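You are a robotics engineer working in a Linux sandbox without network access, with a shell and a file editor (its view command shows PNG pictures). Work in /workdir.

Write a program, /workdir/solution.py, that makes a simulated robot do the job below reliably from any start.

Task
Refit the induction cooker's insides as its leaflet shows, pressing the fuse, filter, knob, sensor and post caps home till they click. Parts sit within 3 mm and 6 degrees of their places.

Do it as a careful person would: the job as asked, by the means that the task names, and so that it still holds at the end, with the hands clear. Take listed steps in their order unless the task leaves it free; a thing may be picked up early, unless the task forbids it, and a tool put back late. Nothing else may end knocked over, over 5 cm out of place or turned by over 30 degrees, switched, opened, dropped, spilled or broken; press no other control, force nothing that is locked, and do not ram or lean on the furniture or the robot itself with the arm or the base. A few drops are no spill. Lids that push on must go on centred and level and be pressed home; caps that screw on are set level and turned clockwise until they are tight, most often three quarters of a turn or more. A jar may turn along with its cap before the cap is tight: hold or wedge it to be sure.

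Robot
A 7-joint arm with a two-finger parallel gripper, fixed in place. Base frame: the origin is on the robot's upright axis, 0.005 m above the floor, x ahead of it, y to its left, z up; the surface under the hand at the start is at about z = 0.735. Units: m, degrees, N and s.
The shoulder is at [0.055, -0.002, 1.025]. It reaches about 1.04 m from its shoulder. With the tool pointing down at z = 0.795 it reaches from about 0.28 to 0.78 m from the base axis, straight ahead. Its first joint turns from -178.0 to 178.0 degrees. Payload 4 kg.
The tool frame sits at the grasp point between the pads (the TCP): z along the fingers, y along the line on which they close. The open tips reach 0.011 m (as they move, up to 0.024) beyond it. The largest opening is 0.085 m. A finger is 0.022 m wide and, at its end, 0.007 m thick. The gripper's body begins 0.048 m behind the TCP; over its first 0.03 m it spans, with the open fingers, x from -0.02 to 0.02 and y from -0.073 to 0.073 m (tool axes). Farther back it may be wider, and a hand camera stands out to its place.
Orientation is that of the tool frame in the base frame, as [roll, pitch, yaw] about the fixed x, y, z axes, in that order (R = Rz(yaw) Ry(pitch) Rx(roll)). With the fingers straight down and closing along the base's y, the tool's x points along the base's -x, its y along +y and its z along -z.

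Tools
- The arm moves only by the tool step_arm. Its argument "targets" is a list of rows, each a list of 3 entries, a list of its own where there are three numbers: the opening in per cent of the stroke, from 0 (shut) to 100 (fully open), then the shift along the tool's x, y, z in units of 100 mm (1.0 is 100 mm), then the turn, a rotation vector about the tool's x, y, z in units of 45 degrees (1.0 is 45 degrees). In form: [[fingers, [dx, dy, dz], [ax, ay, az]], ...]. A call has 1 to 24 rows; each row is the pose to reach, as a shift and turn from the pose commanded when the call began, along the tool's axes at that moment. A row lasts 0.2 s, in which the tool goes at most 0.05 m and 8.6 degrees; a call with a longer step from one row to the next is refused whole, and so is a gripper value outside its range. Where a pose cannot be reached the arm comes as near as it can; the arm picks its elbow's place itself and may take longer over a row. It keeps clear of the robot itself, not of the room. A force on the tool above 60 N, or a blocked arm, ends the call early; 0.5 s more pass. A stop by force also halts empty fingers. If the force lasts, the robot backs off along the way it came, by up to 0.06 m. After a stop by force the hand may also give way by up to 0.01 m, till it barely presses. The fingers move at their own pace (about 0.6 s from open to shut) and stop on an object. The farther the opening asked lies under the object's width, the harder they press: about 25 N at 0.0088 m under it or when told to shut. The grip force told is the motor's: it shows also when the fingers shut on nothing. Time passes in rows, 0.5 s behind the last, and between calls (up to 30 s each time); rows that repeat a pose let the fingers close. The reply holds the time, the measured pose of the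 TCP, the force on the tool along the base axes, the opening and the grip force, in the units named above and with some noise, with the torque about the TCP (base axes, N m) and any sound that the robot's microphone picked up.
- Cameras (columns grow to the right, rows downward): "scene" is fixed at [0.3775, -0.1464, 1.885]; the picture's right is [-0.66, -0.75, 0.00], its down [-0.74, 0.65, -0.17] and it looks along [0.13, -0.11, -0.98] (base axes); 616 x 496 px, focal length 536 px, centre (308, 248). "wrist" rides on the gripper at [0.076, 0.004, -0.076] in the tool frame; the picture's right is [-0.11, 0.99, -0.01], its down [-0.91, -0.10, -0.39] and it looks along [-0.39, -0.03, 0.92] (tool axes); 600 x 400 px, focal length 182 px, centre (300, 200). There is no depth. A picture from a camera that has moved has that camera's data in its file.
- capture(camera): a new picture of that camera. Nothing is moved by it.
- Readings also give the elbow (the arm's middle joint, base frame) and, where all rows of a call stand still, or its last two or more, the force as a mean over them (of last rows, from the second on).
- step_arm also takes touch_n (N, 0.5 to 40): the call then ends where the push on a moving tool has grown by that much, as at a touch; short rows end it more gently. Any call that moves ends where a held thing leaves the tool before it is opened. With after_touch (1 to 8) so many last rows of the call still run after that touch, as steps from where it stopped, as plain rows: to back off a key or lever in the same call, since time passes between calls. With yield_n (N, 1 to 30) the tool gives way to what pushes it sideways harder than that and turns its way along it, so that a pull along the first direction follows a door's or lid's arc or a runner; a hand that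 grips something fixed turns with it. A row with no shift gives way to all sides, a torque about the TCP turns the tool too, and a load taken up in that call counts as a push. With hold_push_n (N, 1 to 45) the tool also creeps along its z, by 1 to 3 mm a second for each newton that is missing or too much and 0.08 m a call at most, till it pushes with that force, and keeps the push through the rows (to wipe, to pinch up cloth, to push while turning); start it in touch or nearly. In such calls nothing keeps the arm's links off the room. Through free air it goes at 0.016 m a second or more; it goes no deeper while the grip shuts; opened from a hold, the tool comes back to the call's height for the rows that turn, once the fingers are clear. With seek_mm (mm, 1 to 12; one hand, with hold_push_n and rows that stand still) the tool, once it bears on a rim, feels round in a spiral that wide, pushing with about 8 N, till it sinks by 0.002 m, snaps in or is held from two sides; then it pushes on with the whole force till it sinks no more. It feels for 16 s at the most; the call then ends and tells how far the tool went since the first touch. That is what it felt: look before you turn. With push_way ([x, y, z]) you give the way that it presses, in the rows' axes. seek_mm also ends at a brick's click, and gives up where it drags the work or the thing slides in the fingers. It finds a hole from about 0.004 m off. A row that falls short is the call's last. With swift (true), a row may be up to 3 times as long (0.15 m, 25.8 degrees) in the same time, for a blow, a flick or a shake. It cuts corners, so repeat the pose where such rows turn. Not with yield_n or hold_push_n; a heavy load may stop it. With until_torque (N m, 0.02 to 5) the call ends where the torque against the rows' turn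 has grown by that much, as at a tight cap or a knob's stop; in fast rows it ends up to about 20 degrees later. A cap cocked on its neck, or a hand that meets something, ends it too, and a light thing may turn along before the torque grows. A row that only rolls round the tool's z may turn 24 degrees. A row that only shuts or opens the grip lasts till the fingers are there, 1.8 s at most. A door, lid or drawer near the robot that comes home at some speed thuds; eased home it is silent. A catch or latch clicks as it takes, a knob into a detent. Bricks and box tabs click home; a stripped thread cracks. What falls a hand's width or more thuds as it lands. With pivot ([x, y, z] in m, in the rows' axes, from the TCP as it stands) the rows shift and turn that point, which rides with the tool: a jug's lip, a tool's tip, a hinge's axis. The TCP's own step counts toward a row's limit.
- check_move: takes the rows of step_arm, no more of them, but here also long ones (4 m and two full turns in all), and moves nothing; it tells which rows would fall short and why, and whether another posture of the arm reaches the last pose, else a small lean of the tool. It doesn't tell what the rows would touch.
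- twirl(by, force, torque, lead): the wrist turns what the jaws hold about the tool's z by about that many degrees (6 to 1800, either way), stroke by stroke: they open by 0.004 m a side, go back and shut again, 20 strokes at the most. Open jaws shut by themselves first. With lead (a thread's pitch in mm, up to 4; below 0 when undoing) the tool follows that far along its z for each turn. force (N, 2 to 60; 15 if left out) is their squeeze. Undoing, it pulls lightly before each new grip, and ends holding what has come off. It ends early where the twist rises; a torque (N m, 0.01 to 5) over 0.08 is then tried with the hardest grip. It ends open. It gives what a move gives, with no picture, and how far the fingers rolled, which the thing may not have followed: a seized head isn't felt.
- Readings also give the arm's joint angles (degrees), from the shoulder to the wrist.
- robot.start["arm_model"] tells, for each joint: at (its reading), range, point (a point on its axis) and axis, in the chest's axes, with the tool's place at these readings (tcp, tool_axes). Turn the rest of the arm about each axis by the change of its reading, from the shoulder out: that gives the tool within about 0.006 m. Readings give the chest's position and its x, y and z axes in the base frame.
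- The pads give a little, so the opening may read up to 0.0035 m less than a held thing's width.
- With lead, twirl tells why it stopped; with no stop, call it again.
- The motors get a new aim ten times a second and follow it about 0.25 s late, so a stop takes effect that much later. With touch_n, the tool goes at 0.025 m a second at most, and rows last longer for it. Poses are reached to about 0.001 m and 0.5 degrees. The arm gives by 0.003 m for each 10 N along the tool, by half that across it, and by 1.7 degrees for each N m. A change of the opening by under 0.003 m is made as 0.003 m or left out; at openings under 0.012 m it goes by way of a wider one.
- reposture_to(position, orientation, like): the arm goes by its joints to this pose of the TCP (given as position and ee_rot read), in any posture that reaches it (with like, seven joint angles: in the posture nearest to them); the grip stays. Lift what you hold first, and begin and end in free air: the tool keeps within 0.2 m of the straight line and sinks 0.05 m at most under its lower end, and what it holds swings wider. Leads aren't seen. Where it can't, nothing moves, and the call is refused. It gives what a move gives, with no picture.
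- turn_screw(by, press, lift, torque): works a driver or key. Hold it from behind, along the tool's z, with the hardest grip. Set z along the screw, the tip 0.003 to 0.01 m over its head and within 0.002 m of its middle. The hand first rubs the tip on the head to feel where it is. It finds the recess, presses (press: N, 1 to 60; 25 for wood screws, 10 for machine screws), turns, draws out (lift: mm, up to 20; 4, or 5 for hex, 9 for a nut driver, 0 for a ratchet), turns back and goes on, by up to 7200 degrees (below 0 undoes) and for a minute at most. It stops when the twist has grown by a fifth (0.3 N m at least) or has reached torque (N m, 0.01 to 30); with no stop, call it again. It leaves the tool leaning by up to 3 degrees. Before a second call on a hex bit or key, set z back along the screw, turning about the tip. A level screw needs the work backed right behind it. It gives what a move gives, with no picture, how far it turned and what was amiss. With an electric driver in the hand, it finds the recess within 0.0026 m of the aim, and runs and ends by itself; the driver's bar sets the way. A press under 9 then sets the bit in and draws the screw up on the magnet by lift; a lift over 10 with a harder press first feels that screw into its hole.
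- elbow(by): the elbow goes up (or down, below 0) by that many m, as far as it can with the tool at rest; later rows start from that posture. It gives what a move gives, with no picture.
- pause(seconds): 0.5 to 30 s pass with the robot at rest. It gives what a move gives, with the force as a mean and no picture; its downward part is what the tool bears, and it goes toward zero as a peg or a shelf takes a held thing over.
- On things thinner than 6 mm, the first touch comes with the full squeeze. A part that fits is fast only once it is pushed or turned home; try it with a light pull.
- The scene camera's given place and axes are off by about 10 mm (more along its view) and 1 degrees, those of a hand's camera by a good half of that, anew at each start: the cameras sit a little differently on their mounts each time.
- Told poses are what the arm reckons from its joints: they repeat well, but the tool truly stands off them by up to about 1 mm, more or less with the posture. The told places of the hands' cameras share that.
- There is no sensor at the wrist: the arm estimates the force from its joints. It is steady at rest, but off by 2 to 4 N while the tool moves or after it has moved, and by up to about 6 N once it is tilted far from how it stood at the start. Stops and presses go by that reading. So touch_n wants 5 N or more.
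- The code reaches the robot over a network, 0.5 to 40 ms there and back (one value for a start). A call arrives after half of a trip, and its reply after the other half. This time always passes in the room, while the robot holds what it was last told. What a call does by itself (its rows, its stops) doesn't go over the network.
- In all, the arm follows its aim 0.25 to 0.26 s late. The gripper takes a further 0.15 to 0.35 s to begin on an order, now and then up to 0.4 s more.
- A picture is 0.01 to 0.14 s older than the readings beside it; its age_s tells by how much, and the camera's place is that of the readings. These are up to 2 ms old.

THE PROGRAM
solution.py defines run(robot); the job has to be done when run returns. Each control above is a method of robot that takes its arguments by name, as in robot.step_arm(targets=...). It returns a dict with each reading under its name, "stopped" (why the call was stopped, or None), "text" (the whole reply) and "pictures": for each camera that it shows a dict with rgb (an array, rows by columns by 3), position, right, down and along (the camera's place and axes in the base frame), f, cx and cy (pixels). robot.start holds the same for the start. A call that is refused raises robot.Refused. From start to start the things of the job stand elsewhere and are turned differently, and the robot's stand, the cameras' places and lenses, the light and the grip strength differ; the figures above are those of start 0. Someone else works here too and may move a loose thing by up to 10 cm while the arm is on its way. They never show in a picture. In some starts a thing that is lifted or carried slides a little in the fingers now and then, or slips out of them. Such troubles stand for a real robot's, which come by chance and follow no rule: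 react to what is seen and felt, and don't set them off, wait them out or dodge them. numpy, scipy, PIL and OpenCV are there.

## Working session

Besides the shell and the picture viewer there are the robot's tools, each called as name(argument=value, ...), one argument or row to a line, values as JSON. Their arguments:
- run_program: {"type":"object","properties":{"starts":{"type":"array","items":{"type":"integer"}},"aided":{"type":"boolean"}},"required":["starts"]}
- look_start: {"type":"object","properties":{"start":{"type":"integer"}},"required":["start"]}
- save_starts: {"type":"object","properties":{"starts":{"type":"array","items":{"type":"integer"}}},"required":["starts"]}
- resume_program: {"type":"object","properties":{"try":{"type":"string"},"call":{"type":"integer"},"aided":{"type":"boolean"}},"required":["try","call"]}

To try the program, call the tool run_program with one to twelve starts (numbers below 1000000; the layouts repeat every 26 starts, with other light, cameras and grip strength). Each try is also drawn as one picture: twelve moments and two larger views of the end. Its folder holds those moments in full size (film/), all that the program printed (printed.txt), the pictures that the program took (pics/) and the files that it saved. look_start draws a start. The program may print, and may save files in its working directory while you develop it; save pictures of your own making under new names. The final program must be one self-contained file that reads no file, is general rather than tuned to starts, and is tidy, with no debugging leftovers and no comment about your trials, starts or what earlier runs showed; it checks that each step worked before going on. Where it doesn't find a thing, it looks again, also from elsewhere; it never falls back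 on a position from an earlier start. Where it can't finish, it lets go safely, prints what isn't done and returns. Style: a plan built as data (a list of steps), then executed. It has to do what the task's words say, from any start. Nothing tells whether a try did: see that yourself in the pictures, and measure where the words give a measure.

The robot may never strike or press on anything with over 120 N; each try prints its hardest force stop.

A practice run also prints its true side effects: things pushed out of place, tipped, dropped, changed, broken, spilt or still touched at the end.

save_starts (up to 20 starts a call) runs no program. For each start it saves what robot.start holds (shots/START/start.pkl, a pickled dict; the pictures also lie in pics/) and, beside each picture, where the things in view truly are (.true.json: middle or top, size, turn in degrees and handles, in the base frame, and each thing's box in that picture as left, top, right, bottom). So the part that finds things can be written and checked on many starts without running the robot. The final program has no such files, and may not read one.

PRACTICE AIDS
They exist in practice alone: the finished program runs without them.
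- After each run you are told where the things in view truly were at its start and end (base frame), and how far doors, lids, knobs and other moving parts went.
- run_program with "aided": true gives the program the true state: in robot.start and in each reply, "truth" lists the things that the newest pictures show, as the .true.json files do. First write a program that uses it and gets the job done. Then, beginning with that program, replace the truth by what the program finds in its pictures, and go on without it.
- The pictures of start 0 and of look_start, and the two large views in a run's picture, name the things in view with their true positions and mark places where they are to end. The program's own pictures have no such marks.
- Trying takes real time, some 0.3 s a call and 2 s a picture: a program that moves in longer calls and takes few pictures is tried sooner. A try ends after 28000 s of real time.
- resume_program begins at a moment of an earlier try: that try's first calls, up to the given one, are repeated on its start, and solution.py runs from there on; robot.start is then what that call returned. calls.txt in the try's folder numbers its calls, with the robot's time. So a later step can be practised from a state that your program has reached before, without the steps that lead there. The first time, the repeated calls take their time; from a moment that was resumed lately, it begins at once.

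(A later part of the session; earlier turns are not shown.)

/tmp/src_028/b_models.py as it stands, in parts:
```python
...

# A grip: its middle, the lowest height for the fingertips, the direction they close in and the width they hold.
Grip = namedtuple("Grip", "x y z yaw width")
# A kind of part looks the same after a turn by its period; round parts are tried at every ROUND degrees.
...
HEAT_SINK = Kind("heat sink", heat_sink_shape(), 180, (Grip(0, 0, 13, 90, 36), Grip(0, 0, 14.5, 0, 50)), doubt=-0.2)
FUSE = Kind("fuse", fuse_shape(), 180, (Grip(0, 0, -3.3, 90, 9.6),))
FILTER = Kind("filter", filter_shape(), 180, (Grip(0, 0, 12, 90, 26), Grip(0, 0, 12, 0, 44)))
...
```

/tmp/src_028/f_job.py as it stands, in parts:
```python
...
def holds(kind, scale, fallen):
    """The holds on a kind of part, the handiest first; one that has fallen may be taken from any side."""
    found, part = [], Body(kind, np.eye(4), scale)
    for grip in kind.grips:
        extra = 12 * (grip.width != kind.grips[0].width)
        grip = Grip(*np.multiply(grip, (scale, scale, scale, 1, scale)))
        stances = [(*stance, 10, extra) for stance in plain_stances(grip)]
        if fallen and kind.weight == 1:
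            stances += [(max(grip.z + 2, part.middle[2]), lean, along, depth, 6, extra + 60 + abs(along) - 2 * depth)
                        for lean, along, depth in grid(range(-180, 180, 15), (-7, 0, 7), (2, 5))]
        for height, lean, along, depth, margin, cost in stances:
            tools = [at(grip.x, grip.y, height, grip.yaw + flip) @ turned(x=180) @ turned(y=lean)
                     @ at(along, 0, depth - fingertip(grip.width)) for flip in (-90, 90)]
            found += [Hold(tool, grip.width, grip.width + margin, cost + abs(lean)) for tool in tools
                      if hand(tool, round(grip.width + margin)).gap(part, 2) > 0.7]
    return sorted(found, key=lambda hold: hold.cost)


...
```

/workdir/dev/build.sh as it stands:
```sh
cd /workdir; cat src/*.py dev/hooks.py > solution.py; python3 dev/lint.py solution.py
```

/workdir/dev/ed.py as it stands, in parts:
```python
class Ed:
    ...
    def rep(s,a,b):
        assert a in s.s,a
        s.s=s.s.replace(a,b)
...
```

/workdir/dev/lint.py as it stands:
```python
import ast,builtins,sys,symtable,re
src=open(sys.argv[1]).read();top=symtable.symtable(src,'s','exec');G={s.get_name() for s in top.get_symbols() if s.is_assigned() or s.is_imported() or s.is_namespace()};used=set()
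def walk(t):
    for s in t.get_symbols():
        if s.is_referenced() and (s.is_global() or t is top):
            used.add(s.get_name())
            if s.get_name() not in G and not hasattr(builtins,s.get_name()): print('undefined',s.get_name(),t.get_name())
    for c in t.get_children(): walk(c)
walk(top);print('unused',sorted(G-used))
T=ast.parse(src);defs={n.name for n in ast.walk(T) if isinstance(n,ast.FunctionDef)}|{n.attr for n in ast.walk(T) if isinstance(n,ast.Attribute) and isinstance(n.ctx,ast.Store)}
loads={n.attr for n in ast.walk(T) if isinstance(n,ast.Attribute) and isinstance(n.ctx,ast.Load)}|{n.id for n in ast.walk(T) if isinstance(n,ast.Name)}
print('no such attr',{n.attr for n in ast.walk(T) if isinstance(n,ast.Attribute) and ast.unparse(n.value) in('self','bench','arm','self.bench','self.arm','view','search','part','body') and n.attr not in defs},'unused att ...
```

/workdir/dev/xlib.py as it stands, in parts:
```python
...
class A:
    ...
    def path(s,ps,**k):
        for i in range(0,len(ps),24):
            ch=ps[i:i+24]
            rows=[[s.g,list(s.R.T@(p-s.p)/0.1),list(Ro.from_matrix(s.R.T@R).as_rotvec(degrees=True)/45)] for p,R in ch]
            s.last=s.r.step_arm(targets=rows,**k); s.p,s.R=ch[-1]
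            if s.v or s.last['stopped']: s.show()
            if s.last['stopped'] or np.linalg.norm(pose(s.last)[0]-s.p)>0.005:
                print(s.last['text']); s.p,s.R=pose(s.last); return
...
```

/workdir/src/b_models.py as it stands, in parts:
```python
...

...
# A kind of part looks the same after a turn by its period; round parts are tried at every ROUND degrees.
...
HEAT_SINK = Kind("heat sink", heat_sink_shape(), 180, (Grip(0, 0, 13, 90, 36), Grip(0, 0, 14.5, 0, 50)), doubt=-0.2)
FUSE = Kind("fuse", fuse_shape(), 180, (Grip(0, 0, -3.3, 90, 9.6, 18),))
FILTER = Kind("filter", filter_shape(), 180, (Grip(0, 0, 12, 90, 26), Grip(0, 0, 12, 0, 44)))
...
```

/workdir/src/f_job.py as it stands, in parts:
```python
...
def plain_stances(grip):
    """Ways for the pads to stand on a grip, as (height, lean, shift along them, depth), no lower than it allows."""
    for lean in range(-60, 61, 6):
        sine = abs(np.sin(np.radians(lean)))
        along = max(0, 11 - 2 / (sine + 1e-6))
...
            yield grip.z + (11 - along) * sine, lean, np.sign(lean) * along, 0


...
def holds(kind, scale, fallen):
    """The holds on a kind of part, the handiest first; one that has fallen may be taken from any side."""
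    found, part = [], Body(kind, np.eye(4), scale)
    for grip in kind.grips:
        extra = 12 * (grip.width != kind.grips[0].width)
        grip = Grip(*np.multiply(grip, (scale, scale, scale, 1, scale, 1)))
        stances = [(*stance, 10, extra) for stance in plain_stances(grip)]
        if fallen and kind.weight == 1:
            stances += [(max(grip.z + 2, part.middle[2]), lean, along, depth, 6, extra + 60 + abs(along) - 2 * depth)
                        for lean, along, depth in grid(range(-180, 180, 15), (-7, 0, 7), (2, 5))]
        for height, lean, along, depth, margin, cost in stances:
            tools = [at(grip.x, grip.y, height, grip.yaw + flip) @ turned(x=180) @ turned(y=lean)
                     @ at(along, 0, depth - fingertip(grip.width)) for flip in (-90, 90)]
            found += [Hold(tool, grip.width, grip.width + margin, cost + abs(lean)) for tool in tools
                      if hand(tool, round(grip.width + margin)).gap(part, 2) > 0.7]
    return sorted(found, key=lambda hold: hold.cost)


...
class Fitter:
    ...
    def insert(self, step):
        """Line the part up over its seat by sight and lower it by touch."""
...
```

```bash
cd /workdir && export OMP_NUM_THREADS=1 && cp -r src /tmp/src_028 && cat dev/ed.py dev/sum.py && python3 - <<'E'
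import sys; sys.path.insert(0,'dev')
from ed import Ed
with Ed('src/b_models.py') as e:
    e.rep('''# A grip: its middle, the lowest height for the fingertips, the direction they close in and the width they hold.
Grip = namedtuple("Grip", "x y z yaw width")''','''# A grip: its middle, the lowest height for the fingertips, the direction they close in, the width they hold,
# and the least lean of the hand (upright pads could jam between the fuse's end caps).
Grip = namedtuple("Grip", "x y z yaw width lean", defaults=[0])''')
    e.rep('(Grip(0, 0, -3.3, 90, 9.6),))','(Grip(0, 0, -3.3, 90, 9.6, 18),))')
with Ed('src/f_job.py') as e:
    e.rep('''        yield grip.z + (11 - along) * sine, lean, np.sign(lean) * along, 0''','''        if abs(lean) >= grip.lean:
            yield grip.z + (11 - along) * sine, lean, np.sign(lean) * along, 0''')
    e.rep('(scale, scale, scale, 1, scale)','(scale, scale, scale, 1, scale, 1)')
E
grep -h -A3 '===== fuse' runs/01[0-9]_*/log.txt runs/020_*/log.txt | grep ' hold ' | cut -c1-170 | head -70
```

```text
class Ed:
    def __init__(s,p): s.p='/workdir/'+p; s.s=open(s.p).read()
    def __enter__(s): return s
    def __exit__(s,t,*a):
        if t is None: open(s.p,'w').write(s.s)
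    def rep(s,a,b):
        assert a in s.s,a
        s.s=s.s.replace(a,b)
    def sub(s,a,b,new):
        i=s.s.index(a);j=s.s.index(b,i);s.s=s.s[:i]+new+s.s[j:]
import sys,re
for d in sys.argv[1:]:
    print(d)
    for blk in open(d+'/log.txt').read().split('=====')[1:]:
        T=re.findall(r'\[(\d+) \d+\] (?:TROUBLE|GAVE) (.*)',blk);name=blk.split('\n')[0].strip()
        if T: print('  ',name,'asides',blk.count('aside'),'|'.join(c+' '+t.replace('the '+name,'').replace('the ','').replace('is not where it was seen','notseen').replace('does not lie as it was seen','notlie').strip()[:34] for c,t in T))
[86 4] hold 70.369 30 10.204 [-24.89 548.07 767.41  61.89  26.46 -14.14]
[86 4] hold 100.449 48 9.221 [-27.57 482.93 778.7   -9.43  -7.86 -47.35]
[86 4] hold 68.381 24 10.366 [-21.62 523.83 770.55  66.62  22.03  -9.52]
[84 4] hold 78.949 24 9.946 [-16.98 673.71 767.89 -14.02  -5.81 -23.29]
[97 26] hold 162.025 (np.float64(9.257583953895265), 30) [-32.53 837.69 784.47 -73.6  -22.48 -26.24]
[99 33] hold 91.198 (np.float64(9.075935386386751), 30) [-25.48 668.89 767.07 -48.61 -22.51 -19.84]
[98 29] hold 70.819 (np.float64(10.285318899187645), 36) [-25.12 547.52 767.85  62.76  32.01 -16.48]
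[96 26] hold 161.832 (np.float64(9.248491009424802), 30) [-32.54 837.56 784.44 -73.33 -22.35 -26.34]
[98 28] hold 93.563 (np.float64(10.330870119907832), 0) [-17.61 663.33 783.65 -34.85  -0.    -0.  ]
[98 32] hold 135.644 (np.float64(9.596887250889488), 30) [-16.2  614.2  770.96  23.22  11.83 -27.57]
[99 35] hold 91.717 (np.float64(9.109387402349395), 30) [-84.04 545.8  782.58  51.75  23.56 -18.57]
[109 31] hold 162.677 (np.float64(9.250041693105585), 30) [-32.53 837.75 784.49 -74.28 -22.79 -25.97]
[161 47] hold 94.065 (np.float64(9.71461526231914), 36) [-18.74 667.62 782.76  81.15  35.57  -5.54]
[99 35] hold 120.363 (np.float64(9.817088857418165), 30) [  15.62  535.91  776.32 -110.07   28.18  -10.29]
[97 41] hold 118.195 (np.float64(10.334790630742592), 0) [ -4.64 725.23 769.53  84.25  -1.    -9.95]
[97 32] hold 87.680 (np.float64(10.37966219215129), 0) [-89.28 515.43 774.65  11.11   0.    -0.  ]
[98 34] hold 132.497 (np.float64(9.252866690472834), 30) [-27.77 489.22 780.1   -9.63  -5.02 -29.58]
[99 35] hold 89.792 (np.float64(10.11270282525675), 36) [-22.03 522.88 768.31  68.07  33.4  -13.44]
[98 32] hold 88.922 (np.float64(9.954801325327242), 36) [-16.91 670.   767.13 -14.18  -8.82 -34.9 ]
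[132 45] hold 93.086 (np.float64(9.537661242160961), 36) [-31.35 468.97 780.39 -82.48 -35.69  -4.71]
[128 38] hold 83.714 (np.float64(10.381317843231109), 30) [-18.04 595.18 771.58 -70.74 -28.32  -9.9 ]
[140 49] hold 87.502 14 ((np.float64(10.381650569235084), 0), array([-89.28, 515.47, 774.65,  11.43,   0.  ,  -0.  ]))
[99 47] hold 91.835 14 ((np.float64(9.1160481871193), 30), array([-84.07, 545.76, 782.39,  52.38,  23.76, -18.31]))
[98 44] hold 138.374 14 ((np.float64(9.287917329054876), 30), array([ -36.24,  392.5 ,  773.78, -166.99,   -6.75,   29.23]))
[104 45] hold 90.425 14 ((np.float64(10.070154992546016), 30), array([-17.84, 622.99, 785.23,  51.77,  23.57, -18.56]))
[122 47] hold 90.362 14 ((np.float64(9.385384845958654), 30), array([-12.43, 586.59, 780.85,  -6.3 ,  -3.29, -29.82]))
[99 50] hold 92.590 14 ((np.float64(10.108617244740845), 36), array([-22.08, 523.35, 767.58,  67.85,  33.47, -12.38]))
[98 47] hold 89.601 14 ((np.float64(10.143703471715826), 36), array([ -8.18, 597.97, 768.85,  56.93,  30.17, -19.64]))
[124 48] hold 92.189 14 ((np.float64(9.511323123776036), 36), array([-10.04, 551.99, 769.61, -57.04, -30.21, -19.58]))
[124 47] hold 89.678 14 ((np.float64(10.09848644168888), 36), array([  3.77, 429.93, 770.94,  67.37,  33.23, -13.85]))
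[95 45] hold 93.025 14 ((np.float64(9.106889333545391), 30), array([-20.48, 561.37, 769.15, -89.99, -30.  ,  -0.  ]))
[124 46] hold 89.287 14 ((np.float64(9.88150328695585), 36), array([-14.28, 524.81, 785.81,  63.74,  32.29, -15.93]))
[99 46] hold 107.686 14 ((np.float64(8.924873065220726), 30), array([-56.44, 599.58, 777.89, -25.25, -12.8 , -27.13]))
[96 46] hold 88.680 14 ((np.float64(9.93706389604925), 36), array([-16.89, 669.68, 767.22, -14.17,  -8.81, -34.91]))
[111 43] hold 92.028 14 ((np.float64(9.485946828148755), 30), array([-10.15, 553.69, 770.79, -56.66, -25.06, -16.49]))
[97 44] hold 90.637 14 ((np.float64(10.176178042283912), 36), array([  3.79, 429.28, 769.33,  67.62,  33.29, -13.71]))
[96 45] hold 88.216 14 ((np.float64(9.92630106280681), 36), array([-90.  , 600.11, 782.63,  -5.34,  -3.35, -35.84]))
[98 45] hold 92.364 14 ((np.float64(9.864812591909764), 30), array([ -14.78,  537.82,  772.78, -126.83,   24.01,  -17.98]))
[97 43] hold 89.525 14 ((np.float64(9.881371063349379), 36), array([-14.36, 524.96, 785.86,  63.47,  32.21, -16.08]))
```

```bash
cd /workdir && sh dev/build.sh; nproc; free -g | head -2
```

```text
unused ['NAMES']
no such attr set() unused attr {'__getattr__'}
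2
               total        used        free      shared  buff/cache   available
Mem:               3           0           3           0           0           3
```

run_program(
  starts=[26,28,29,30,31,33,34,35,36,37,38,39],
  aided=true,
)

```text
start 26: the program ran to its end; ended at 970 s after 666 calls; force stops 0; side effects: none; picture: runs/029_start26/film.png
truly, at the start (base frame, m): cooker chassis middle [0.476, -0.34, 0.768], turned -131.0 degrees; power board middle [0.776, -0.272, 0.75], turned -131.0 degrees; heat sink middle [0.624, -0.158, 0.749], turned 41.0 degrees; cooling fan middle [0.71, -0.165, 0.745], turned 71.0 degrees; display board middle [0.559, -0.072, 0.746], turned -129.0 degrees; induction coil middle [0.387, -0.653, 0.745], turned 39.0 degrees; blue sleeve middle [0.304, -0.433, 0.75], turned 13.0 degrees; blue sleeve middle [0.264, -0.387, 0.75], turned -106.0 degrees; blue sleeve middle [0.251, -0.553, 0.75], turned 167.0 degrees; ceramic fuse middle [0.786, -0.06, 0.749], turned -100.0 degrees; mains filter middle [0.682, -0.093, 0.748], turned 33.0 degrees; red dial knob middle [0.191, -0.557, 0.743], turned -71.0 degrees; heat sensor middle [0.729, 0.078, 0.745], turned 133.0 degrees; green post cap middle [0.314, -0.793, 0.743], turned -67.0 degrees; green post cap middle [0.242, -0.612, 0.743], turned 168.0 degrees; green post cap middle [0.273, -0.511, 0.743], turned 155.0 degrees
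truly, at the end (base frame, m): cooker chassis middle [0.477, -0.34, 0.768], turned -131.0 degrees; power board middle [0.549, -0.402, 0.765], turned -131.0 degrees; heat sink middle [0.597, -0.373, 0.767], turned 49.0 degrees; cooling fan middle [0.487, -0.271, 0.754], turned 49.0 degrees; display board middle [0.381, -0.257, 0.761], turned -131.0 degrees; induction coil middle [0.473, -0.338, 0.794], turned -131.0 degrees; blue sleeve middle [0.411, -0.283, 0.77], turned 32.0 degrees; blue sleeve middle [0.442, -0.434, 0.77], turned -101.0 degrees; ceramic fuse middle [0.495, -0.438, 0.763], turned 49.0 degrees; mains filter middle [0.409, -0.36, 0.757], turned -131.0 degrees; red dial knob middle [0.349, -0.294, 0.768], turned -130.0 degrees; heat sensor middle [0.484, -0.347, 0.805], turned 89.0 degrees; green post cap middle [0.441, -0.435, 0.799], turned -61.0 degrees; green post cap middle [0.411, -0.283, 0.799], turned -142.0 degrees; green post cap middle [0.565, -0.292, 0.799], turned -132.0 degrees
Mishap: the heat sink does not lie as it was seen.
All parts are fitted.

start 28: the program ran to its end; ended at 797 s after 586 calls; force stops 0; side effects: none; picture: runs/029_start28/film.png
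truly, at the start (base frame, m): cooker chassis middle [0.409, -0.522, 0.779], turned -149.0 degrees; power board middle [0.681, -0.389, 0.763], turned -146.0 degrees; heat sink middle [0.542, -0.353, 0.762], turned -136.0 degrees; cooling fan middle [0.661, -0.154, 0.759], turned 110.0 degrees; display board middle [0.547, -0.211, 0.759], turned -153.0 degrees; induction coil middle [0.285, -0.743, 0.759], turned 127.0 degrees; blue sleeve middle [0.097, -0.59, 0.763], turned -160.0 degrees; blue sleeve middle [0.619, -0.302, 0.763], turned 84.0 degrees; blue sleeve middle [0.118, -0.643, 0.763], turned 155.0 degrees; ceramic fuse middle [0.772, -0.458, 0.762], turned -102.0 degrees; mains filter middle [0.177, -0.5, 0.761], turned -76.0 degrees; red dial knob middle [0.189, -0.622, 0.757], turned 174.0 degrees; heat sensor middle [0.368, -0.318, 0.759], turned 8.0 degrees; green post cap middle [0.207, -0.564, 0.757], turned -4.0 degrees; green post cap middle [0.02, -0.637, 0.757], turned 137.0 degrees; green post cap middle [0.678, -0.249, 0.757], turned -94.0 degrees
truly, at the end (base frame, m): cooker chassis middle [0.409, -0.522, 0.779], turned -149.0 degrees; power board middle [0.453, -0.594, 0.777], turned -149.0 degrees; heat sink middle [0.502, -0.583, 0.778], turned -149.0 degrees; cooling fan middle [0.438, -0.466, 0.766], turned 31.0 degrees; display board middle [0.351, -0.425, 0.773], turned -149.0 degrees; induction coil middle [0.407, -0.519, 0.803], turned -149.0 degrees; blue sleeve middle [0.369, -0.454, 0.781], turned -130.0 degrees; blue sleeve middle [0.353, -0.593, 0.781], turned -174.0 degrees; ceramic fuse middle [0.397, -0.61, 0.775], turned -149.0 degrees; mains filter middle [0.346, -0.52, 0.769], turned -149.0 degrees; red dial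 knob middle [0.314, -0.447, 0.78], turned 100.0 degrees; heat sensor middle [0.414, -0.53, 0.813], turned -13.0 degrees; green post cap middle [0.369, -0.455, 0.807], turned 32.0 degrees; green post cap middle [0.352, -0.592, 0.807], turned 92.0 degrees; green post cap middle [0.498, -0.506, 0.807], turned -62.0 degrees
All parts are fitted.

start 29: the program ran to its end; ended at 902 s after 652 calls; force stops 0; side effects: none; picture: runs/029_start29/film.png
truly, at the start (base frame, m): cooker chassis middle [0.43, -0.431, 0.773], turned -143.0 degrees; power board middle [0.722, -0.274, 0.758], turned -141.0 degrees; heat sink middle [0.584, -0.236, 0.756], turned 68.0 degrees; cooling fan middle [0.687, -0.084, 0.753], turned -33.0 degrees; display board middle [0.396, -0.194, 0.754], turned -144.0 degrees; induction coil middle [0.178, -0.697, 0.753], turned 67.0 degrees; blue sleeve middle [0.256, -0.43, 0.758], turned -12.0 degrees; blue sleeve middle [0.232, -0.504, 0.758], turned 124.0 degrees; blue sleeve middle [0.303, -0.51, 0.758], turned 24.0 degrees; ceramic fuse middle [0.498, -0.231, 0.757], turned 143.0 degrees; mains filter middle [0.559, -0.163, 0.756], turned 24.0 degrees; red dial knob middle [0.146, -0.433, 0.752], turned 118.0 degrees; heat sensor middle [0.247, -0.322, 0.753], turned 105.0 degrees; green post cap middle [0.208, -0.459, 0.752], turned -47.0 degrees; green post cap middle [0.318, -0.589, 0.752], turned 21.0 degrees; green post cap middle [0.382, -0.63, 0.752], turned 0.0 degrees
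truly, at the end (base frame, m): cooker chassis middle [0.43, -0.431, 0.773], turned -143.0 degrees; power board middle [0.481, -0.499, 0.771], turned -144.0 degrees; heat sink middle [0.529, -0.483, 0.772], turned -143.0 degrees; cooling fan middle [0.453, -0.373, 0.761], turned -53.0 degrees; display board middle [0.363, -0.341, 0.767], turned -143.0 degrees; induction coil middle [0.428, -0.429, 0.797], turned -143.0 degrees; blue sleeve middle [0.383, -0.369, 0.775], turned 115.0 degrees; blue sleeve middle [0.381, -0.507, 0.775], turned 88.0 degrees; ceramic fuse middle [0.426, -0.521, 0.769], turned 36.0 degrees; mains filter middle [0.367, -0.436, 0.764], turned -143.0 degrees; red dial knob middle [0.328, -0.367, 0.774], turned 49.0 degrees; heat sensor middle [0.435, -0.439, 0.807], turned 112.0 degrees; green post cap middle [0.517, -0.406, 0.801], turned 54.0 degrees; green post cap middle [0.381, -0.508, 0.801], turned -45.0 degrees; green post cap middle [0.383, -0.369, 0.801], turned -2.0 degrees
Mishap: the arm fell short (stopped in row 4: the held thing left the tool; the commanded pose is now the measured one).
All parts are fitted.

start 30: the program ran to its end; ended at 820 s after 598 calls; force stops 0; side effects: none; picture: runs/029_start30/film.png
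truly, at the start (base frame, m): cooker chassis middle [0.512, -0.401, 0.764], turned -123.0 degrees; power board middle [0.791, -0.264, 0.747], turned -142.0 degrees; heat sink middle [0.682, 0.049, 0.746], turned -114.0 degrees; cooling fan middle [0.624, -0.223, 0.742], turned 177.0 degrees; display board middle [0.55, -0.07, 0.742], turned -143.0 degrees; induction coil middle [0.309, -0.669, 0.742], turned -112.0 degrees; blue sleeve middle [0.3, -0.516, 0.747], turned 164.0 degrees; blue sleeve middle [0.294, -0.34, 0.747], turned -42.0 degrees; blue sleeve middle [0.359, -0.56, 0.747], turned -9.0 degrees; ceramic fuse middle [0.55, -0.19, 0.746], turned 45.0 degrees; mains filter middle [0.099, -0.563, 0.745], turned -123.0 degrees; red dial knob middle [0.206, -0.449, 0.74], turned -21.0 degrees; heat sensor middle [0.686, -0.08, 0.742], turned 34.0 degrees; green post cap middle [0.384, -0.233, 0.74], turned 140.0 degrees; green post cap middle [0.203, -0.533, 0.74], turned 60.0 degrees; green post cap middle [0.161, -0.557, 0.74], turned 164.0 degrees
truly, at the end (base frame, m): cooker chassis middle [0.513, -0.401, 0.764], turned -123.0 degrees; power board middle [0.591, -0.451, 0.762], turned -123.0 degrees; heat sink middle [0.633, -0.415, 0.763], turned 57.0 degrees; cooling fan middle [0.513, -0.333, 0.75], turned 147.0 degrees; display board middle [0.409, -0.335, 0.757], turned -123.0 degrees; induction coil middle [0.51, -0.4, 0.79], turned -123.0 degrees; blue sleeve middle [0.441, -0.355, 0.766], turned 179.0 degrees; blue sleeve middle [0.492, -0.498, 0.766], turned 4.0 degrees; ceramic fuse middle [0.544, -0.493, 0.759], turned -123.0 degrees; mains filter middle [0.45, -0.43, 0.754], turned -123.0 degrees; red dial knob middle [0.384,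 -0.375, 0.765], turned -68.0 degrees; heat sensor middle [0.522, -0.407, 0.801], turned 2.0 degrees; green post cap middle [0.592, -0.342, 0.794], turned -159.0 degrees; green post cap middle [0.492, -0.498, 0.794], turned 63.0 degrees; green post cap middle [0.441, -0.355, 0.794], turned -169.0 degrees
Mishap: the sleeve does not lie as it was seen.
All parts are fitted.

start 31: the program ran to its end; ended at 1084 s after 729 calls; force stops 0; side effects: none; picture: runs/029_start31/film.png
truly, at the start (base frame, m): cooker chassis middle [0.614, -0.203, 0.77], turned 172.0 degrees; power board middle [0.721, 0.132, 0.753], turned 86.0 degrees; heat sink middle [0.574, 0.025, 0.752], turned 167.0 degrees; cooling fan middle [0.51, 0.273, 0.748], turned -126.0 degrees; display board middle [0.477, 0.097, 0.749], turned -104.0 degrees; induction coil middle [0.662, -0.614, 0.748], turned 49.0 degrees; blue sleeve middle [0.537, 0.085, 0.754], turned -44.0 degrees; blue sleeve middle [0.491, -0.482, 0.754], turned -54.0 degrees; blue sleeve middle [0.453, -0.292, 0.754], turned -112.0 degrees; ceramic fuse middle [0.576, 0.15, 0.752], turned 85.0 degrees; mains filter middle [0.789, -0.18, 0.752], turned -8.0 degrees; red dial knob middle [0.821, -0.023, 0.747], turned -78.0 degrees; heat sensor middle [0.426, -0.553, 0.748], turned 76.0 degrees; green post cap middle [0.446, -0.075, 0.747], turned 170.0 degrees; green post cap middle [0.432, -0.136, 0.747], turned 126.0 degrees; green post cap middle [0.525, -0.423, 0.747], turned 164.0 degrees
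truly, at the end (base frame, m): cooker chassis middle [0.614, -0.203, 0.77], turned 172.0 degrees; power board middle [0.602, -0.292, 0.768], turned 172.0 degrees; heat sink middle [0.65, -0.315, 0.769], turned 171.0 degrees; cooling fan middle [0.675, -0.176, 0.757], turned 172.0 degrees; display board middle [0.63, -0.085, 0.763], turned 172.0 degrees; induction coil middle [0.615, -0.2, 0.795], turned 172.0 degrees; blue sleeve middle [0.626, -0.122, 0.772], turned -20.0 degrees; blue sleeve middle [0.521, -0.224, 0.772], turned -121.0 degrees; ceramic fuse middle [0.547, -0.268, 0.765], turned 172.0 degrees; mains filter middle [0.564, -0.16, 0.76], turned -8.0 degrees; red dial knob middle [0.585, -0.079, 0.771], turned -78.0 degrees; heat sensor middle [0.614, -0.213, 0.806], turned 112.0 degrees; green post cap middle [0.626, -0.122, 0.799], turned 97.0 degrees; green post cap middle [0.698, -0.249, 0.799], turned 118.0 degrees; green post cap middle [0.521, -0.224, 0.799], turned -161.0 degrees
Mishap: the knob does not lie as it was seen.
Mishap: the arm was stopped on its way (stopped in row 7: the held thing left the tool; the commanded pose is now the measured one).
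All parts are fitted.

start 33: the program ran to its end; ended at 864 s after 620 calls; force stops 0; side effects: none; picture: runs/029_start33/film.png
truly, at the start (base frame, m): cooker chassis middle [0.351, -0.427, 0.774], turned -144.0 degrees; power board middle [0.672, -0.292, 0.758], turned -128.0 degrees; heat sink middle [0.54, -0.159, 0.757], turned -118.0 degrees; cooling fan middle [0.564, -0.01, 0.753], turned 172.0 degrees; display board middle [0.424, -0.142, 0.754], turned -121.0 degrees; induction coil middle [0.282, -0.807, 0.753], turned -131.0 degrees; blue sleeve middle [0.194, -0.549, 0.758], turned -45.0 degrees; blue sleeve middle [0.541, -0.559, 0.758], turned 13.0 degrees; blue sleeve middle [0.147, -0.51, 0.758], turned -124.0 degrees; ceramic fuse middle [0.457, -0.251, 0.757], turned 66.0 degrees; mains filter middle [0.643, -0.15, 0.756], turned 9.0 degrees; red dial knob middle [0.341, -0.2, 0.752], turned -154.0 degrees; heat sensor middle [0.396, -0.649, 0.753], turned -103.0 degrees; green post cap middle [0.147, -0.587, 0.752], turned -135.0 degrees; green post cap middle [0.093, -0.645, 0.752], turned -75.0 degrees; green post cap middle [0.243, -0.556, 0.752], turned 134.0 degrees
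truly, at the end (base frame, m): cooker chassis middle [0.351, -0.428, 0.774], turned -144.0 degrees; power board middle [0.403, -0.497, 0.772], turned -144.0 degrees; heat sink middle [0.452, -0.48, 0.773], turned -144.0 degrees; cooling fan middle [0.375, -0.367, 0.761], turned 127.0 degrees; display board middle [0.282, -0.333, 0.768], turned -144.0 degrees; induction coil middle [0.35, -0.425, 0.799], turned -144.0 degrees; blue sleeve middle [0.304, -0.363, 0.776], turned -20.0 degrees; blue sleeve middle [0.3, -0.506, 0.776], turned -53.0 degrees; ceramic fuse middle [0.347, -0.518, 0.77], turned 36.0 degrees; mains filter middle [0.286, -0.432, 0.764], turned -144.0 degrees; red dial knob middle [0.246, -0.36, 0.775], turned -106.0 degrees; heat sensor middle [0.357, -0.436, 0.809], turned -62.0 degrees; green post cap middle [0.303, -0.363, 0.803], turned -104.0 degrees; green post cap middle [0.3, -0.506, 0.803], turned -104.0 degrees; green post cap middle [0.44, -0.402, 0.803], turned -133.0 degrees
Mishap: the power board does not lie as it was seen.
All parts are fitted.

start 34: the program ran to its end; ended at 913 s after 639 calls; force stops 0; side effects: none; picture: runs/029_start34/film.png
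truly, at the start (base frame, m): cooker chassis middle [0.435, -0.447, 0.767], turned -141.0 degrees; power board middle [0.78, -0.318, 0.749], turned 69.0 degrees; heat sink middle [0.661, -0.272, 0.748], turned 45.0 degrees; cooling fan middle [0.686, -0.108, 0.744], turned 127.0 degrees; display board middle [0.544, -0.164, 0.744], turned -137.0 degrees; induction coil middle [0.277, -0.652, 0.744], turned -150.0 degrees; blue sleeve middle [0.659, -0.478, 0.749], turned -76.0 degrees; blue sleeve middle [0.261, -0.487, 0.749], turned 91.0 degrees; blue sleeve middle [0.584, -0.261, 0.749], turned -80.0 degrees; ceramic fuse middle [0.626, -0.19, 0.748], turned 92.0 degrees; mains filter middle [0.768, -0.165, 0.747], turned -159.0 degrees; red dial knob middle [0.095, -0.646, 0.742], turned 35.0 degrees; heat sensor middle [0.14, -0.582, 0.744], turned -41.0 degrees; green post cap middle [0.2, -0.538, 0.742], turned -92.0 degrees; green post cap middle [0.22, -0.462, 0.742], turned 75.0 degrees; green post cap middle [0.143, -0.522, 0.742], turned 78.0 degrees
truly, at the end (base frame, m): cooker chassis middle [0.436, -0.447, 0.767], turned -141.0 degrees; power board middle [0.496, -0.521, 0.764], turned -141.0 degrees; heat sink middle [0.548, -0.501, 0.766], turned 39.0 degrees; cooling fan middle [0.458, -0.379, 0.752], turned 129.0 degrees; display board middle [0.356, -0.349, 0.76], turned -141.0 degrees; induction coil middle [0.433, -0.444, 0.794], turned -141.0 degrees; blue sleeve middle [0.384, -0.534, 0.769], turned 139.0 degrees; blue sleeve middle [0.38, -0.379, 0.769], turned -97.0 degrees; ceramic fuse middle [0.436, -0.548, 0.762], turned 39.0 degrees; mains filter middle [0.365, -0.455, 0.756], turned 39.0 degrees; red dial knob middle [0.318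, -0.38, 0.767], turned -22.0 degrees; heat sensor middle [0.441, -0.455, 0.805], turned -7.0 degrees; green post cap middle [0.385, -0.535, 0.798], turned -112.0 degrees; green post cap middle [0.38, -0.379, 0.798], turned 96.0 degrees; green post cap middle [0.532, -0.414, 0.798], turned 163.0 degrees
All parts are fitted.

start 35: the program ran to its end; ended at 869 s after 605 calls; force stops 0; side effects: none; picture: runs/029_start35/film.png
truly, at the start (base frame, m): cooker chassis middle [0.409, -0.356, 0.765], turned 36.0 degrees; power board middle [0.666, -0.252, 0.748], turned -126.0 degrees; heat sink middle [0.723, -0.057, 0.746], turned -53.0 degrees; cooling fan middle [0.627, 0.009, 0.743], turned -23.0 degrees; display board middle [0.459, -0.08, 0.743], turned -138.0 degrees; induction coil middle [0.244, -0.689, 0.743], turned 109.0 degrees; blue sleeve middle [0.029, -0.678, 0.748], turned 0.0 degrees; blue sleeve middle [0.541, -0.14, 0.748], turned -49.0 degrees; blue sleeve middle [0.131, -0.521, 0.748], turned 155.0 degrees; ceramic fuse middle [0.658, -0.079, 0.747], turned 49.0 degrees; mains filter middle [-0.035, -0.594, 0.746], turned -58.0 degrees; red dial knob middle [0.06, -0.527, 0.741], turned -163.0 degrees; heat sensor middle [0.112, -0.607, 0.743], turned 100.0 degrees; green post cap middle [0.562, -0.249, 0.741], turned 103.0 degrees; green post cap middle [0.062, -0.489, 0.741], turned -10.0 degrees; green post cap middle [0.104, -0.442, 0.741], turned 177.0 degrees
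truly, at the end (base frame, m): cooker chassis middle [0.409, -0.356, 0.765], turned 36.0 degrees; power board middle [0.354, -0.28, 0.762], turned 36.0 degrees; heat sink middle [0.302, -0.298, 0.764], turned 36.0 degrees; cooling fan middle [0.384, -0.42, 0.751], turned -54.0 degrees; display board middle [0.482, -0.456, 0.758], turned 36.0 degrees; induction coil middle [0.411, -0.359, 0.791], turned 36.0 degrees; blue sleeve middle [0.465, -0.273, 0.767], turned 54.0 degrees; blue sleeve middle [0.314, -0.383, 0.767], turned -88.0 degrees; blue sleeve middle [0.459, -0.425, 0.767], turned -169.0 degrees; ceramic fuse middle [0.414, -0.258, 0.76], turned 36.0 degrees; mains filter middle [0.478, -0.352, 0.754], turned 36.0 degrees; red dial knob middle [0.52, -0.429, 0.766], turned -37.0 degrees; heat sensor middle [0.403, -0.348, 0.802], turned 143.0 degrees; green post cap middle [0.314, -0.382, 0.795], turned 144.0 degrees; green post cap middle [0.464, -0.273, 0.795], turned -43.0 degrees; green post cap middle [0.46, -0.425, 0.795], turned -135.0 degrees
All parts are fitted.

start 36: the program ran to its end; ended at 1013 s after 689 calls; force stops 0; side effects: none; picture: runs/029_start36/film.png
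truly, at the start (base frame, m): cooker chassis middle [0.552, -0.47, 0.764], turned -157.0 degrees; power board middle [0.884, -0.257, 0.748], turned 140.0 degrees; heat sink middle [0.762, -0.077, 0.747], turned 161.0 degrees; cooling fan middle [0.664, -0.294, 0.743], turned -92.0 degrees; display board middle [0.6, -0.123, 0.744], turned -128.0 degrees; induction coil middle [0.369, -0.725, 0.743], turned 36.0 degrees; blue sleeve middle [0.344, -0.531, 0.748], turned -83.0 degrees; blue sleeve middle [0.23, -0.577, 0.748], turned 25.0 degrees; blue sleeve middle [0.247, -0.526, 0.748], turned -39.0 degrees; ceramic fuse middle [0.656, -0.171, 0.747], turned 7.0 degrees; mains filter middle [0.385, -0.319, 0.746], turned -140.0 degrees; red dial knob middle [0.612, -0.247, 0.742], turned 128.0 degrees; heat sensor middle [0.167, -0.702, 0.743], turned -146.0 degrees; green post cap middle [0.73, -0.168, 0.742], turned -69.0 degrees; green post cap middle [0.222, -0.506, 0.742], turned -115.0 degrees; green post cap middle [0.2, -0.72, 0.742], turned -105.0 degrees
truly, at the end (base frame, m): cooker chassis middle [0.546, -0.467, 0.764], turned -155.0 degrees; power board middle [0.583, -0.547, 0.762], turned -155.0 degrees; heat sink middle [0.635, -0.541, 0.763], turned 25.0 degrees; cooling fan middle [0.582, -0.412, 0.751], turned -155.0 degrees; display board middle [0.497, -0.36, 0.758], turned -155.0 degrees; induction coil middle [0.545, -0.464, 0.789], turned -155.0 degrees; blue sleeve middle [0.48, -0.533, 0.766], turned -70.0 degrees; blue sleeve middle [0.512, -0.394, 0.766], turned 69.0 degrees; ceramic fuse middle [0.524, -0.557, 0.76], turned -155.0 degrees; mains filter middle [0.481, -0.458, 0.754], turned -155.0 degrees; red dial knob middle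 [0.456, -0.379, 0.765], turned 171.0 degrees; heat sensor middle [0.551, -0.476, 0.799], turned -117.0 degrees; green post cap middle [0.512, -0.393, 0.793], turned -103.0 degrees; green post cap middle [0.64, -0.46, 0.793], turned -59.0 degrees; green post cap middle [0.48, -0.534, 0.793], turned -31.0 degrees
Mishap: the post cap does not sit in its place.
Mishap: the part could not be lifted.
All parts are fitted.

start 37: the program ran to its end; ended at 817 s after 585 calls; force stops 0; side effects: none; picture: runs/029_start37/film.png
truly, at the start (base frame, m): cooker chassis middle [0.404, -0.424, 0.759], turned -128.0 degrees; power board middle [0.84, -0.427, 0.744], turned 116.0 degrees; heat sink middle [0.602, -0.212, 0.743], turned -119.0 degrees; cooling fan middle [0.656, -0.075, 0.74], turned 5.0 degrees; display board middle [0.449, -0.16, 0.74], turned -141.0 degrees; induction coil middle [0.291, -0.643, 0.74], turned -145.0 degrees; blue sleeve middle [0.237, -0.344, 0.744], turned -100.0 degrees; blue sleeve middle [0.362, -0.219, 0.744], turned 146.0 degrees; blue sleeve middle [0.021, -0.722, 0.744], turned 44.0 degrees; ceramic fuse middle [0.665, -0.294, 0.743], turned 106.0 degrees; mains filter middle [0.591, -0.346, 0.742], turned -140.0 degrees; red dial knob middle [0.667, -0.411, 0.738], turned 0.0 degrees; heat sensor middle [0.088, -0.625, 0.74], turned 2.0 degrees; green post cap middle [0.029, -0.559, 0.738], turned 33.0 degrees; green post cap middle [0.152, -0.407, 0.738], turned -169.0 degrees; green post cap middle [0.11, -0.518, 0.738], turned 45.0 degrees
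truly, at the end (base frame, m): cooker chassis middle [0.404, -0.424, 0.759], turned -128.0 degrees; power board middle [0.47, -0.475, 0.757], turned -128.0 degrees; heat sink middle [0.511, -0.447, 0.759], turned 52.0 degrees; cooling fan middle [0.41, -0.363, 0.747], turned -38.0 degrees; display board middle [0.316, -0.356, 0.753], turned -128.0 degrees; induction coil middle [0.401, -0.422, 0.783], turned -128.0 degrees; blue sleeve middle [0.343, -0.377, 0.761], turned -90.0 degrees; blue sleeve middle [0.377, -0.509, 0.761], turned 67.0 degrees; ceramic fuse middle [0.424, -0.51, 0.755], turned 52.0 degrees; mains filter middle [0.346, -0.445, 0.75], turned 52.0 degrees; red dial knob middle [0.29, -0.39, 0.76], turned -67.0 degrees; heat sensor middle [0.411, -0.43, 0.793], turned 40.0 degrees; green post cap middle [0.344, -0.377, 0.787], turned 88.0 degrees; green post cap middle [0.378, -0.509, 0.787], turned 159.0 degrees; green post cap middle [0.48, -0.377, 0.787], turned 164.0 degrees
All parts are fitted.

start 38: the program ran to its end; ended at 1113 s after 765 calls; force stops 0; side effects: none; picture: runs/029_start38/film.png
truly, at the start (base frame, m): cooker chassis middle [0.441, -0.421, 0.763], turned -124.0 degrees; power board middle [0.762, -0.303, 0.746], turned -146.0 degrees; heat sink middle [0.659, -0.25, 0.744], turned 46.0 degrees; cooling fan middle [0.711, -0.098, 0.741], turned 127.0 degrees; display board middle [0.453, -0.128, 0.741], turned -141.0 degrees; induction coil middle [0.26, -0.778, 0.741], turned -166.0 degrees; blue sleeve middle [0.514, -0.626, 0.746], turned -26.0 degrees; blue sleeve middle [0.228, -0.542, 0.746], turned -71.0 degrees; blue sleeve middle [0.209, -0.574, 0.746], turned -106.0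 degrees; ceramic fuse middle [0.562, -0.227, 0.745], turned -143.0 degrees; mains filter middle [0.126, -0.685, 0.744], turned 138.0 degrees; red dial knob middle [0.491, -0.259, 0.739], turned 31.0 degrees; heat sensor middle [0.067, -0.651, 0.741], turned -99.0 degrees; green post cap middle [0.128, -0.606, 0.739], turned -130.0 degrees; green post cap middle [0.245, -0.36, 0.739], turned -127.0 degrees; green post cap middle [0.549, -0.126, 0.739], turned 47.0 degrees
truly, at the end (base frame, m): cooker chassis middle [0.441, -0.421, 0.763], turned -124.0 degrees; power board middle [0.52, -0.475, 0.761], turned -124.0 degrees; heat sink middle [0.564, -0.441, 0.762], turned 55.0 degrees; cooling fan middle [0.443, -0.351, 0.749], turned 146.0 degrees; display board middle [0.337, -0.35, 0.756], turned -124.0 degrees; induction coil middle [0.439, -0.42, 0.79], turned -124.0 degrees; blue sleeve middle [0.417, -0.519, 0.765], turned -42.0 degrees; blue sleeve middle [0.369, -0.373, 0.765], turned -81.0 degrees; ceramic fuse middle [0.47, -0.517, 0.758], turned 56.0 degrees; mains filter middle [0.377, -0.448, 0.753], turned 56.0 degrees; red dial knob middle [0.31, -0.39, 0.764], turned -127.0 degrees; heat sensor middle [0.45, -0.428, 0.801], turned -38.0 degrees; green post cap middle [0.417, -0.519, 0.794], turned -147.0 degrees; green post cap middle [0.524, -0.363, 0.794], turned -53.0 degrees; green post cap middle [0.37, -0.372, 0.794], turned 16.0 degrees
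Mishap: the heat sink is not where it was seen.
Mishap: the arm was stopped on its way (stopped in row 1: the held thing left the tool; the commanded pose is now the measured one).
Mishap: the arm fell short (stopped in row 5: the held thing left the tool; the commanded pose is now the measured one).
Mishap: the arm fell short (stopped in row 5: the held thing left the tool; the commanded pose is now the measured one).
Mishap: the arm was stopped on its way (stopped in row 18: the held thing left the tool; the commanded pose is now the measured one).
All parts are fitted.

start 39: the program ran to its end; ended at 834 s after 604 calls; force stops 0; side effects: none; picture: runs/029_start39/film.png
truly, at the start (base frame, m): cooker chassis middle [0.475, -0.442, 0.775], turned -133.0 degrees; power board middle [0.657, -0.297, 0.76], turned -121.0 degrees; heat sink middle [0.562, -0.239, 0.758], turned -126.0 degrees; cooling fan middle [0.512, -0.146, 0.755], turned -101.0 degrees; display board middle [0.401, -0.174, 0.756], turned -122.0 degrees; induction coil middle [0.235, -0.797, 0.755], turned -52.0 degrees; blue sleeve middle [0.359, -0.292, 0.76], turned -163.0 degrees; blue sleeve middle [0.18, -0.547, 0.76], turned -18.0 degrees; blue sleeve middle [0.334, -0.588, 0.76], turned -169.0 degrees; ceramic fuse middle [0.121, -0.547, 0.759], turned 148.0 degrees; mains filter middle [0.26, -0.364, 0.758], turned -180.0 degrees; red dial knob middle [0.546, 0.009, 0.754], turned -163.0 degrees; heat sensor middle [0.18, -0.447, 0.755], turned 17.0 degrees; green post cap middle [0.093, -0.62, 0.754], turned 3.0 degrees; green post cap middle [0.628, -0.175, 0.754], turned -32.0 degrees; green post cap middle [0.215, -0.619, 0.754], turned 109.0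 degrees
truly, at the end (base frame, m): cooker chassis middle [0.475, -0.442, 0.775], turned -133.0 degrees; power board middle [0.536, -0.499, 0.773], turned -133.0 degrees; heat sink middle [0.58, -0.474, 0.774], turned -132.0 degrees; cooling fan middle [0.486, -0.381, 0.763], turned -133.0 degrees; display board middle [0.393, -0.365, 0.769], turned -133.0 degrees; induction coil middle [0.473, -0.44, 0.799], turned -133.0 degrees; blue sleeve middle [0.556, -0.402, 0.777], turned -159.0 degrees; blue sleeve middle [0.44, -0.525, 0.777], turned 2.0 degrees; blue sleeve middle [0.418, -0.389, 0.777], turned -162.0 degrees; ceramic fuse middle [0.488, -0.529, 0.771], turned 47.0 degrees; mains filter middle [0.415, -0.457, 0.766], turned 47.0 degrees; red dial knob middle [0.364, -0.396, 0.776], turned 66.0 degrees; heat sensor middle [0.482, -0.449, 0.808], turned 47.0 degrees; green post cap middle [0.44, -0.524, 0.803], turned -22.0 degrees; green post cap middle [0.419, -0.389, 0.803], turned -72.0 degrees; green post cap middle [0.555, -0.402, 0.803], turned -143.0 degrees
Mishap: the filter does not lie as it was seen.
All parts are fitted.
```

```bash
cd /workdir && python3 dev/sum.py runs/029_*; for s in 29 31 38; do echo "--- $s"; grep -B7 -A7 'TROUBLE the arm' runs/029_start$s/log.txt | grep -v ' cooker \| track ' | cut -c1-210; done
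```

```text
runs/029_start26
   heat sink asides 0 67 notlie
runs/029_start28
runs/029_start29
   coil asides 0 418 arm fell short (stopped in row 4: 
runs/029_start30
   sleeve asides 0 327 notlie
runs/029_start31
   knob asides 0 254 notlie
   sleeve asides 2 328 arm was stopped on its way (stoppe
runs/029_start33
   power board asides 0 35 notlie
runs/029_start34
runs/029_start35
runs/029_start36
   post cap asides 0 549 does not sit in its place|582 part could not be lifted
runs/029_start37
runs/029_start38
   heat sink asides 0 71 notseen
   coil asides 0 435 arm was stopped on its way (stoppe|468 arm fell short (stopped in row 5: |505 arm fell short (stopped in row 5: 
   heat sensor asides 0 578 arm was stopped on its way (stoppe
runs/029_start39
   filter asides 0 136 notlie
--- 29
[404 56] inspect [1.16 0.79 0.37] [ 0.86 -0.7   0.01] [-0.  0.  1.] (array([ 0.68, -0.29,  0.45]), 0)
[404 57] hold 18.967 1 ((np.float64(30.863647250295514), np.float64(40.863647250295514), 6), array([-81.13, 698.45, 777.91, -46.79,  -4.37,  -4.11]))
[414 57] width 30.800 30.864
[418 57]    >> step_arm {} stopped in row 4: the held thing left the tool; the commanded pose is now the measured one {}
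[418 57] TROUBLE the arm fell short (stopped in row 4: the held thing left the tool; the commanded pose is now the measured one)
[423 58] seated [-0.13  0.33 -0.07] 5.047 -0.021 0.103 0.098
[426 58] seated [-0.21 -0.18 -0.06] 4.278 -0.016 0.112 0.100
[436 60] inspect [1.23 0.8  0.43] [0.26 0.68 0.17] [-0.  0.  1.] (array([ 0.77, -0.46,  0.16]), 0)
[436 60] hold 20.727 1 ((np.float64(30.863647250295514), np.float64(40.863647250295514), 6), array([-81.14, 697.8 , 778.22, -16.27,  -1.88,  -5.86]))
--- 31
[313 54] inspect [1.46 0.85 0.62] [ 1.12 -1.5  -0.  ] [ 0. -0.  1.] (array([-0.11,  0.63,  0.9 ]), 0)
[313 55] hold 17.312 24 ((np.float64(16.3252812646298), np.float64(26.3252812646298), 0), array([ 10.03, 484.51, 775.3 ,   4.97,  -0.  ,  -0.  ]))
[323 55] width 15.900 16.325
[328 55]    >> step_arm {} stopped in row 7: the held thing left the tool; the commanded pose is now the measured one {'heard': 'thud'}
[328 55] TROUBLE the arm was stopped on its way (stopped in row 7: the held thing left the tool; the commanded pose is now the measured one)
[332 55] seated [-0.04  0.05  0.  ] 1.009 -0.014 0.220 0.176
[335 56] seated [-0.08  0.01  0.01] 1.340 -0.036 0.208 0.129
[345 57] inspect [1.6  0.92 0.72] [53.01 21.19 -6.09] [-1. -0.  0.] (array([ 0.14,  0.79, -0.02]), 90)
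[348 64] hold inf 24 False
[348 64] hold inf 24 False
--- 38
[419 71] inspect [1.36 0.85 0.51] [-2.07 -0.01 -0.01] [ 0. -0.  1.] (array([1.07, 0.81, 0.67]), 0)
[419 72] hold 108.735 1 ((np.float64(34.27335362898428), np.float64(44.27335362898428), 48), array([-75.88, 806.03, 765.  ,  15.27,  12.64, -46.3 ]))
[429 72] width 33.600 34.273
[435 72]    >> step_arm {} stopped in row 1: the held thing left the tool; the commanded pose is now the measured one {'heard': 'thud'}
[435 72] TROUBLE the arm was stopped on its way (stopped in row 1: the held thing left the tool; the commanded pose is now the measured one)
[439 73] seated [-0.28  0.3  -0.07] 7.167 0.035 0.086 0.069
[442 73] seated [-0.2   0.04 -0.09] 8.757 0.033 0.065 0.052
[452 76] inspect [1.44 0.9  0.54] [-1.93  0.89 -0.22] [ 0. -0.  1.] (array([0.13, 0.05, 0.75]), 0)
[452 76] hold 99.769 1 ((np.float64(34.27335362898428), np.float64(44.27335362898428), 48), array([-75.94, 792.73, 764.92,  16.6 ,  13.7 , -46.  ]))
[463 76] width 33.600 34.273
[468 76]    >> step_arm {} stopped in row 5: the held thing left the tool; the commanded pose is now the measured one {}
[468 76] TROUBLE the arm fell short (stopped in row 5: the held thing left the tool; the commanded pose is now the measured one)
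[473 76] seated [-0.29  0.14 -0.09] 6.948 0.034 0.089 0.066
[476 77] seated [-0.13  0.26 -0.02] 8.730 0.029 0.074 0.057
[489 79] inspect [1.42 0.9  0.52] [-1.97 -0.26 -0.54] [ 0. -0.  1.] (array([0.05, 0.07, 0.71]), 0)
[489 80] hold 91.365 1 ((np.float64(34.27335362898428), np.float64(44.27335362898428), 36), array([-75.7 , 783.78, 766.48, -12.84,  -8.01, -35.1 ]))
[500 80] width 33.600 34.273
[505 80]    >> step_arm {} stopped in row 5: the held thing left the tool; the commanded pose is now the measured one {}
[505 80] TROUBLE the arm fell short (stopped in row 5: the held thing left the tool; the commanded pose is now the measured one)
[509 80] seated [-0.2   0.1  -0.11] 10.769 0.028 0.086 0.067
[512 81] seated [-0.23  0.16 -0.02] 6.177 0.035 0.069 0.055
[525 83] inspect [1.43 0.9  0.53] [ 1.16  0.8  -0.39] [ 0. -0.  1.] (array([0.29, 0.13, 0.69]), 0)
[525 84] hold 81.533 1 ((np.float64(34.27335362898428), np.float64(44.27335362898428), 42), array([ -75.91,  770.01,  765.87, -164.19,   11.44,  -40.41]))
--
[562 85] inspect [1.36 0.75 0.71] [-1.42  2.42 -0.  ] [ 0. -0.  1.] (array([-0.05, -0.15,  0.45]), 0)
[562 86] hold 26.924 24 ((np.float64(23.562930619926693), np.float64(33.56293061992669), 0), array([-89.38, 650.89, 765.18,  -0.62,   0.  ,  -0.  ]))
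[573 87] width 23.100 23.563
[578 87]    >> step_arm {} stopped in row 18: the held thing left the tool; the commanded pose is now the measured one {}
[578 87] TROUBLE the arm was stopped on its way (stopped in row 18: the held thing left the tool; the commanded pose is now the measured one)
[582 87] seated [-0.42  0.32 12.1 ] 5.846 -0.034 0.256 0.200
[585 87] seated [-0.04 -0.02  2.88] 5.814 -0.251 0.262 0.160
[595 90] inspect [1.23 0.75 0.57] [-31.07 -22.    -0.03] [-0.  0.  1.] (array([ 0.18, -0.52,  0.46]), 0)
[595 91] hold 27.652 24 ((np.float64(23.562930619926693), np.float64(33.56293061992669), 0), array([-65.5 , 607.16, 765.17,   2.5 ,  -0.  ,   0.  ]))
```

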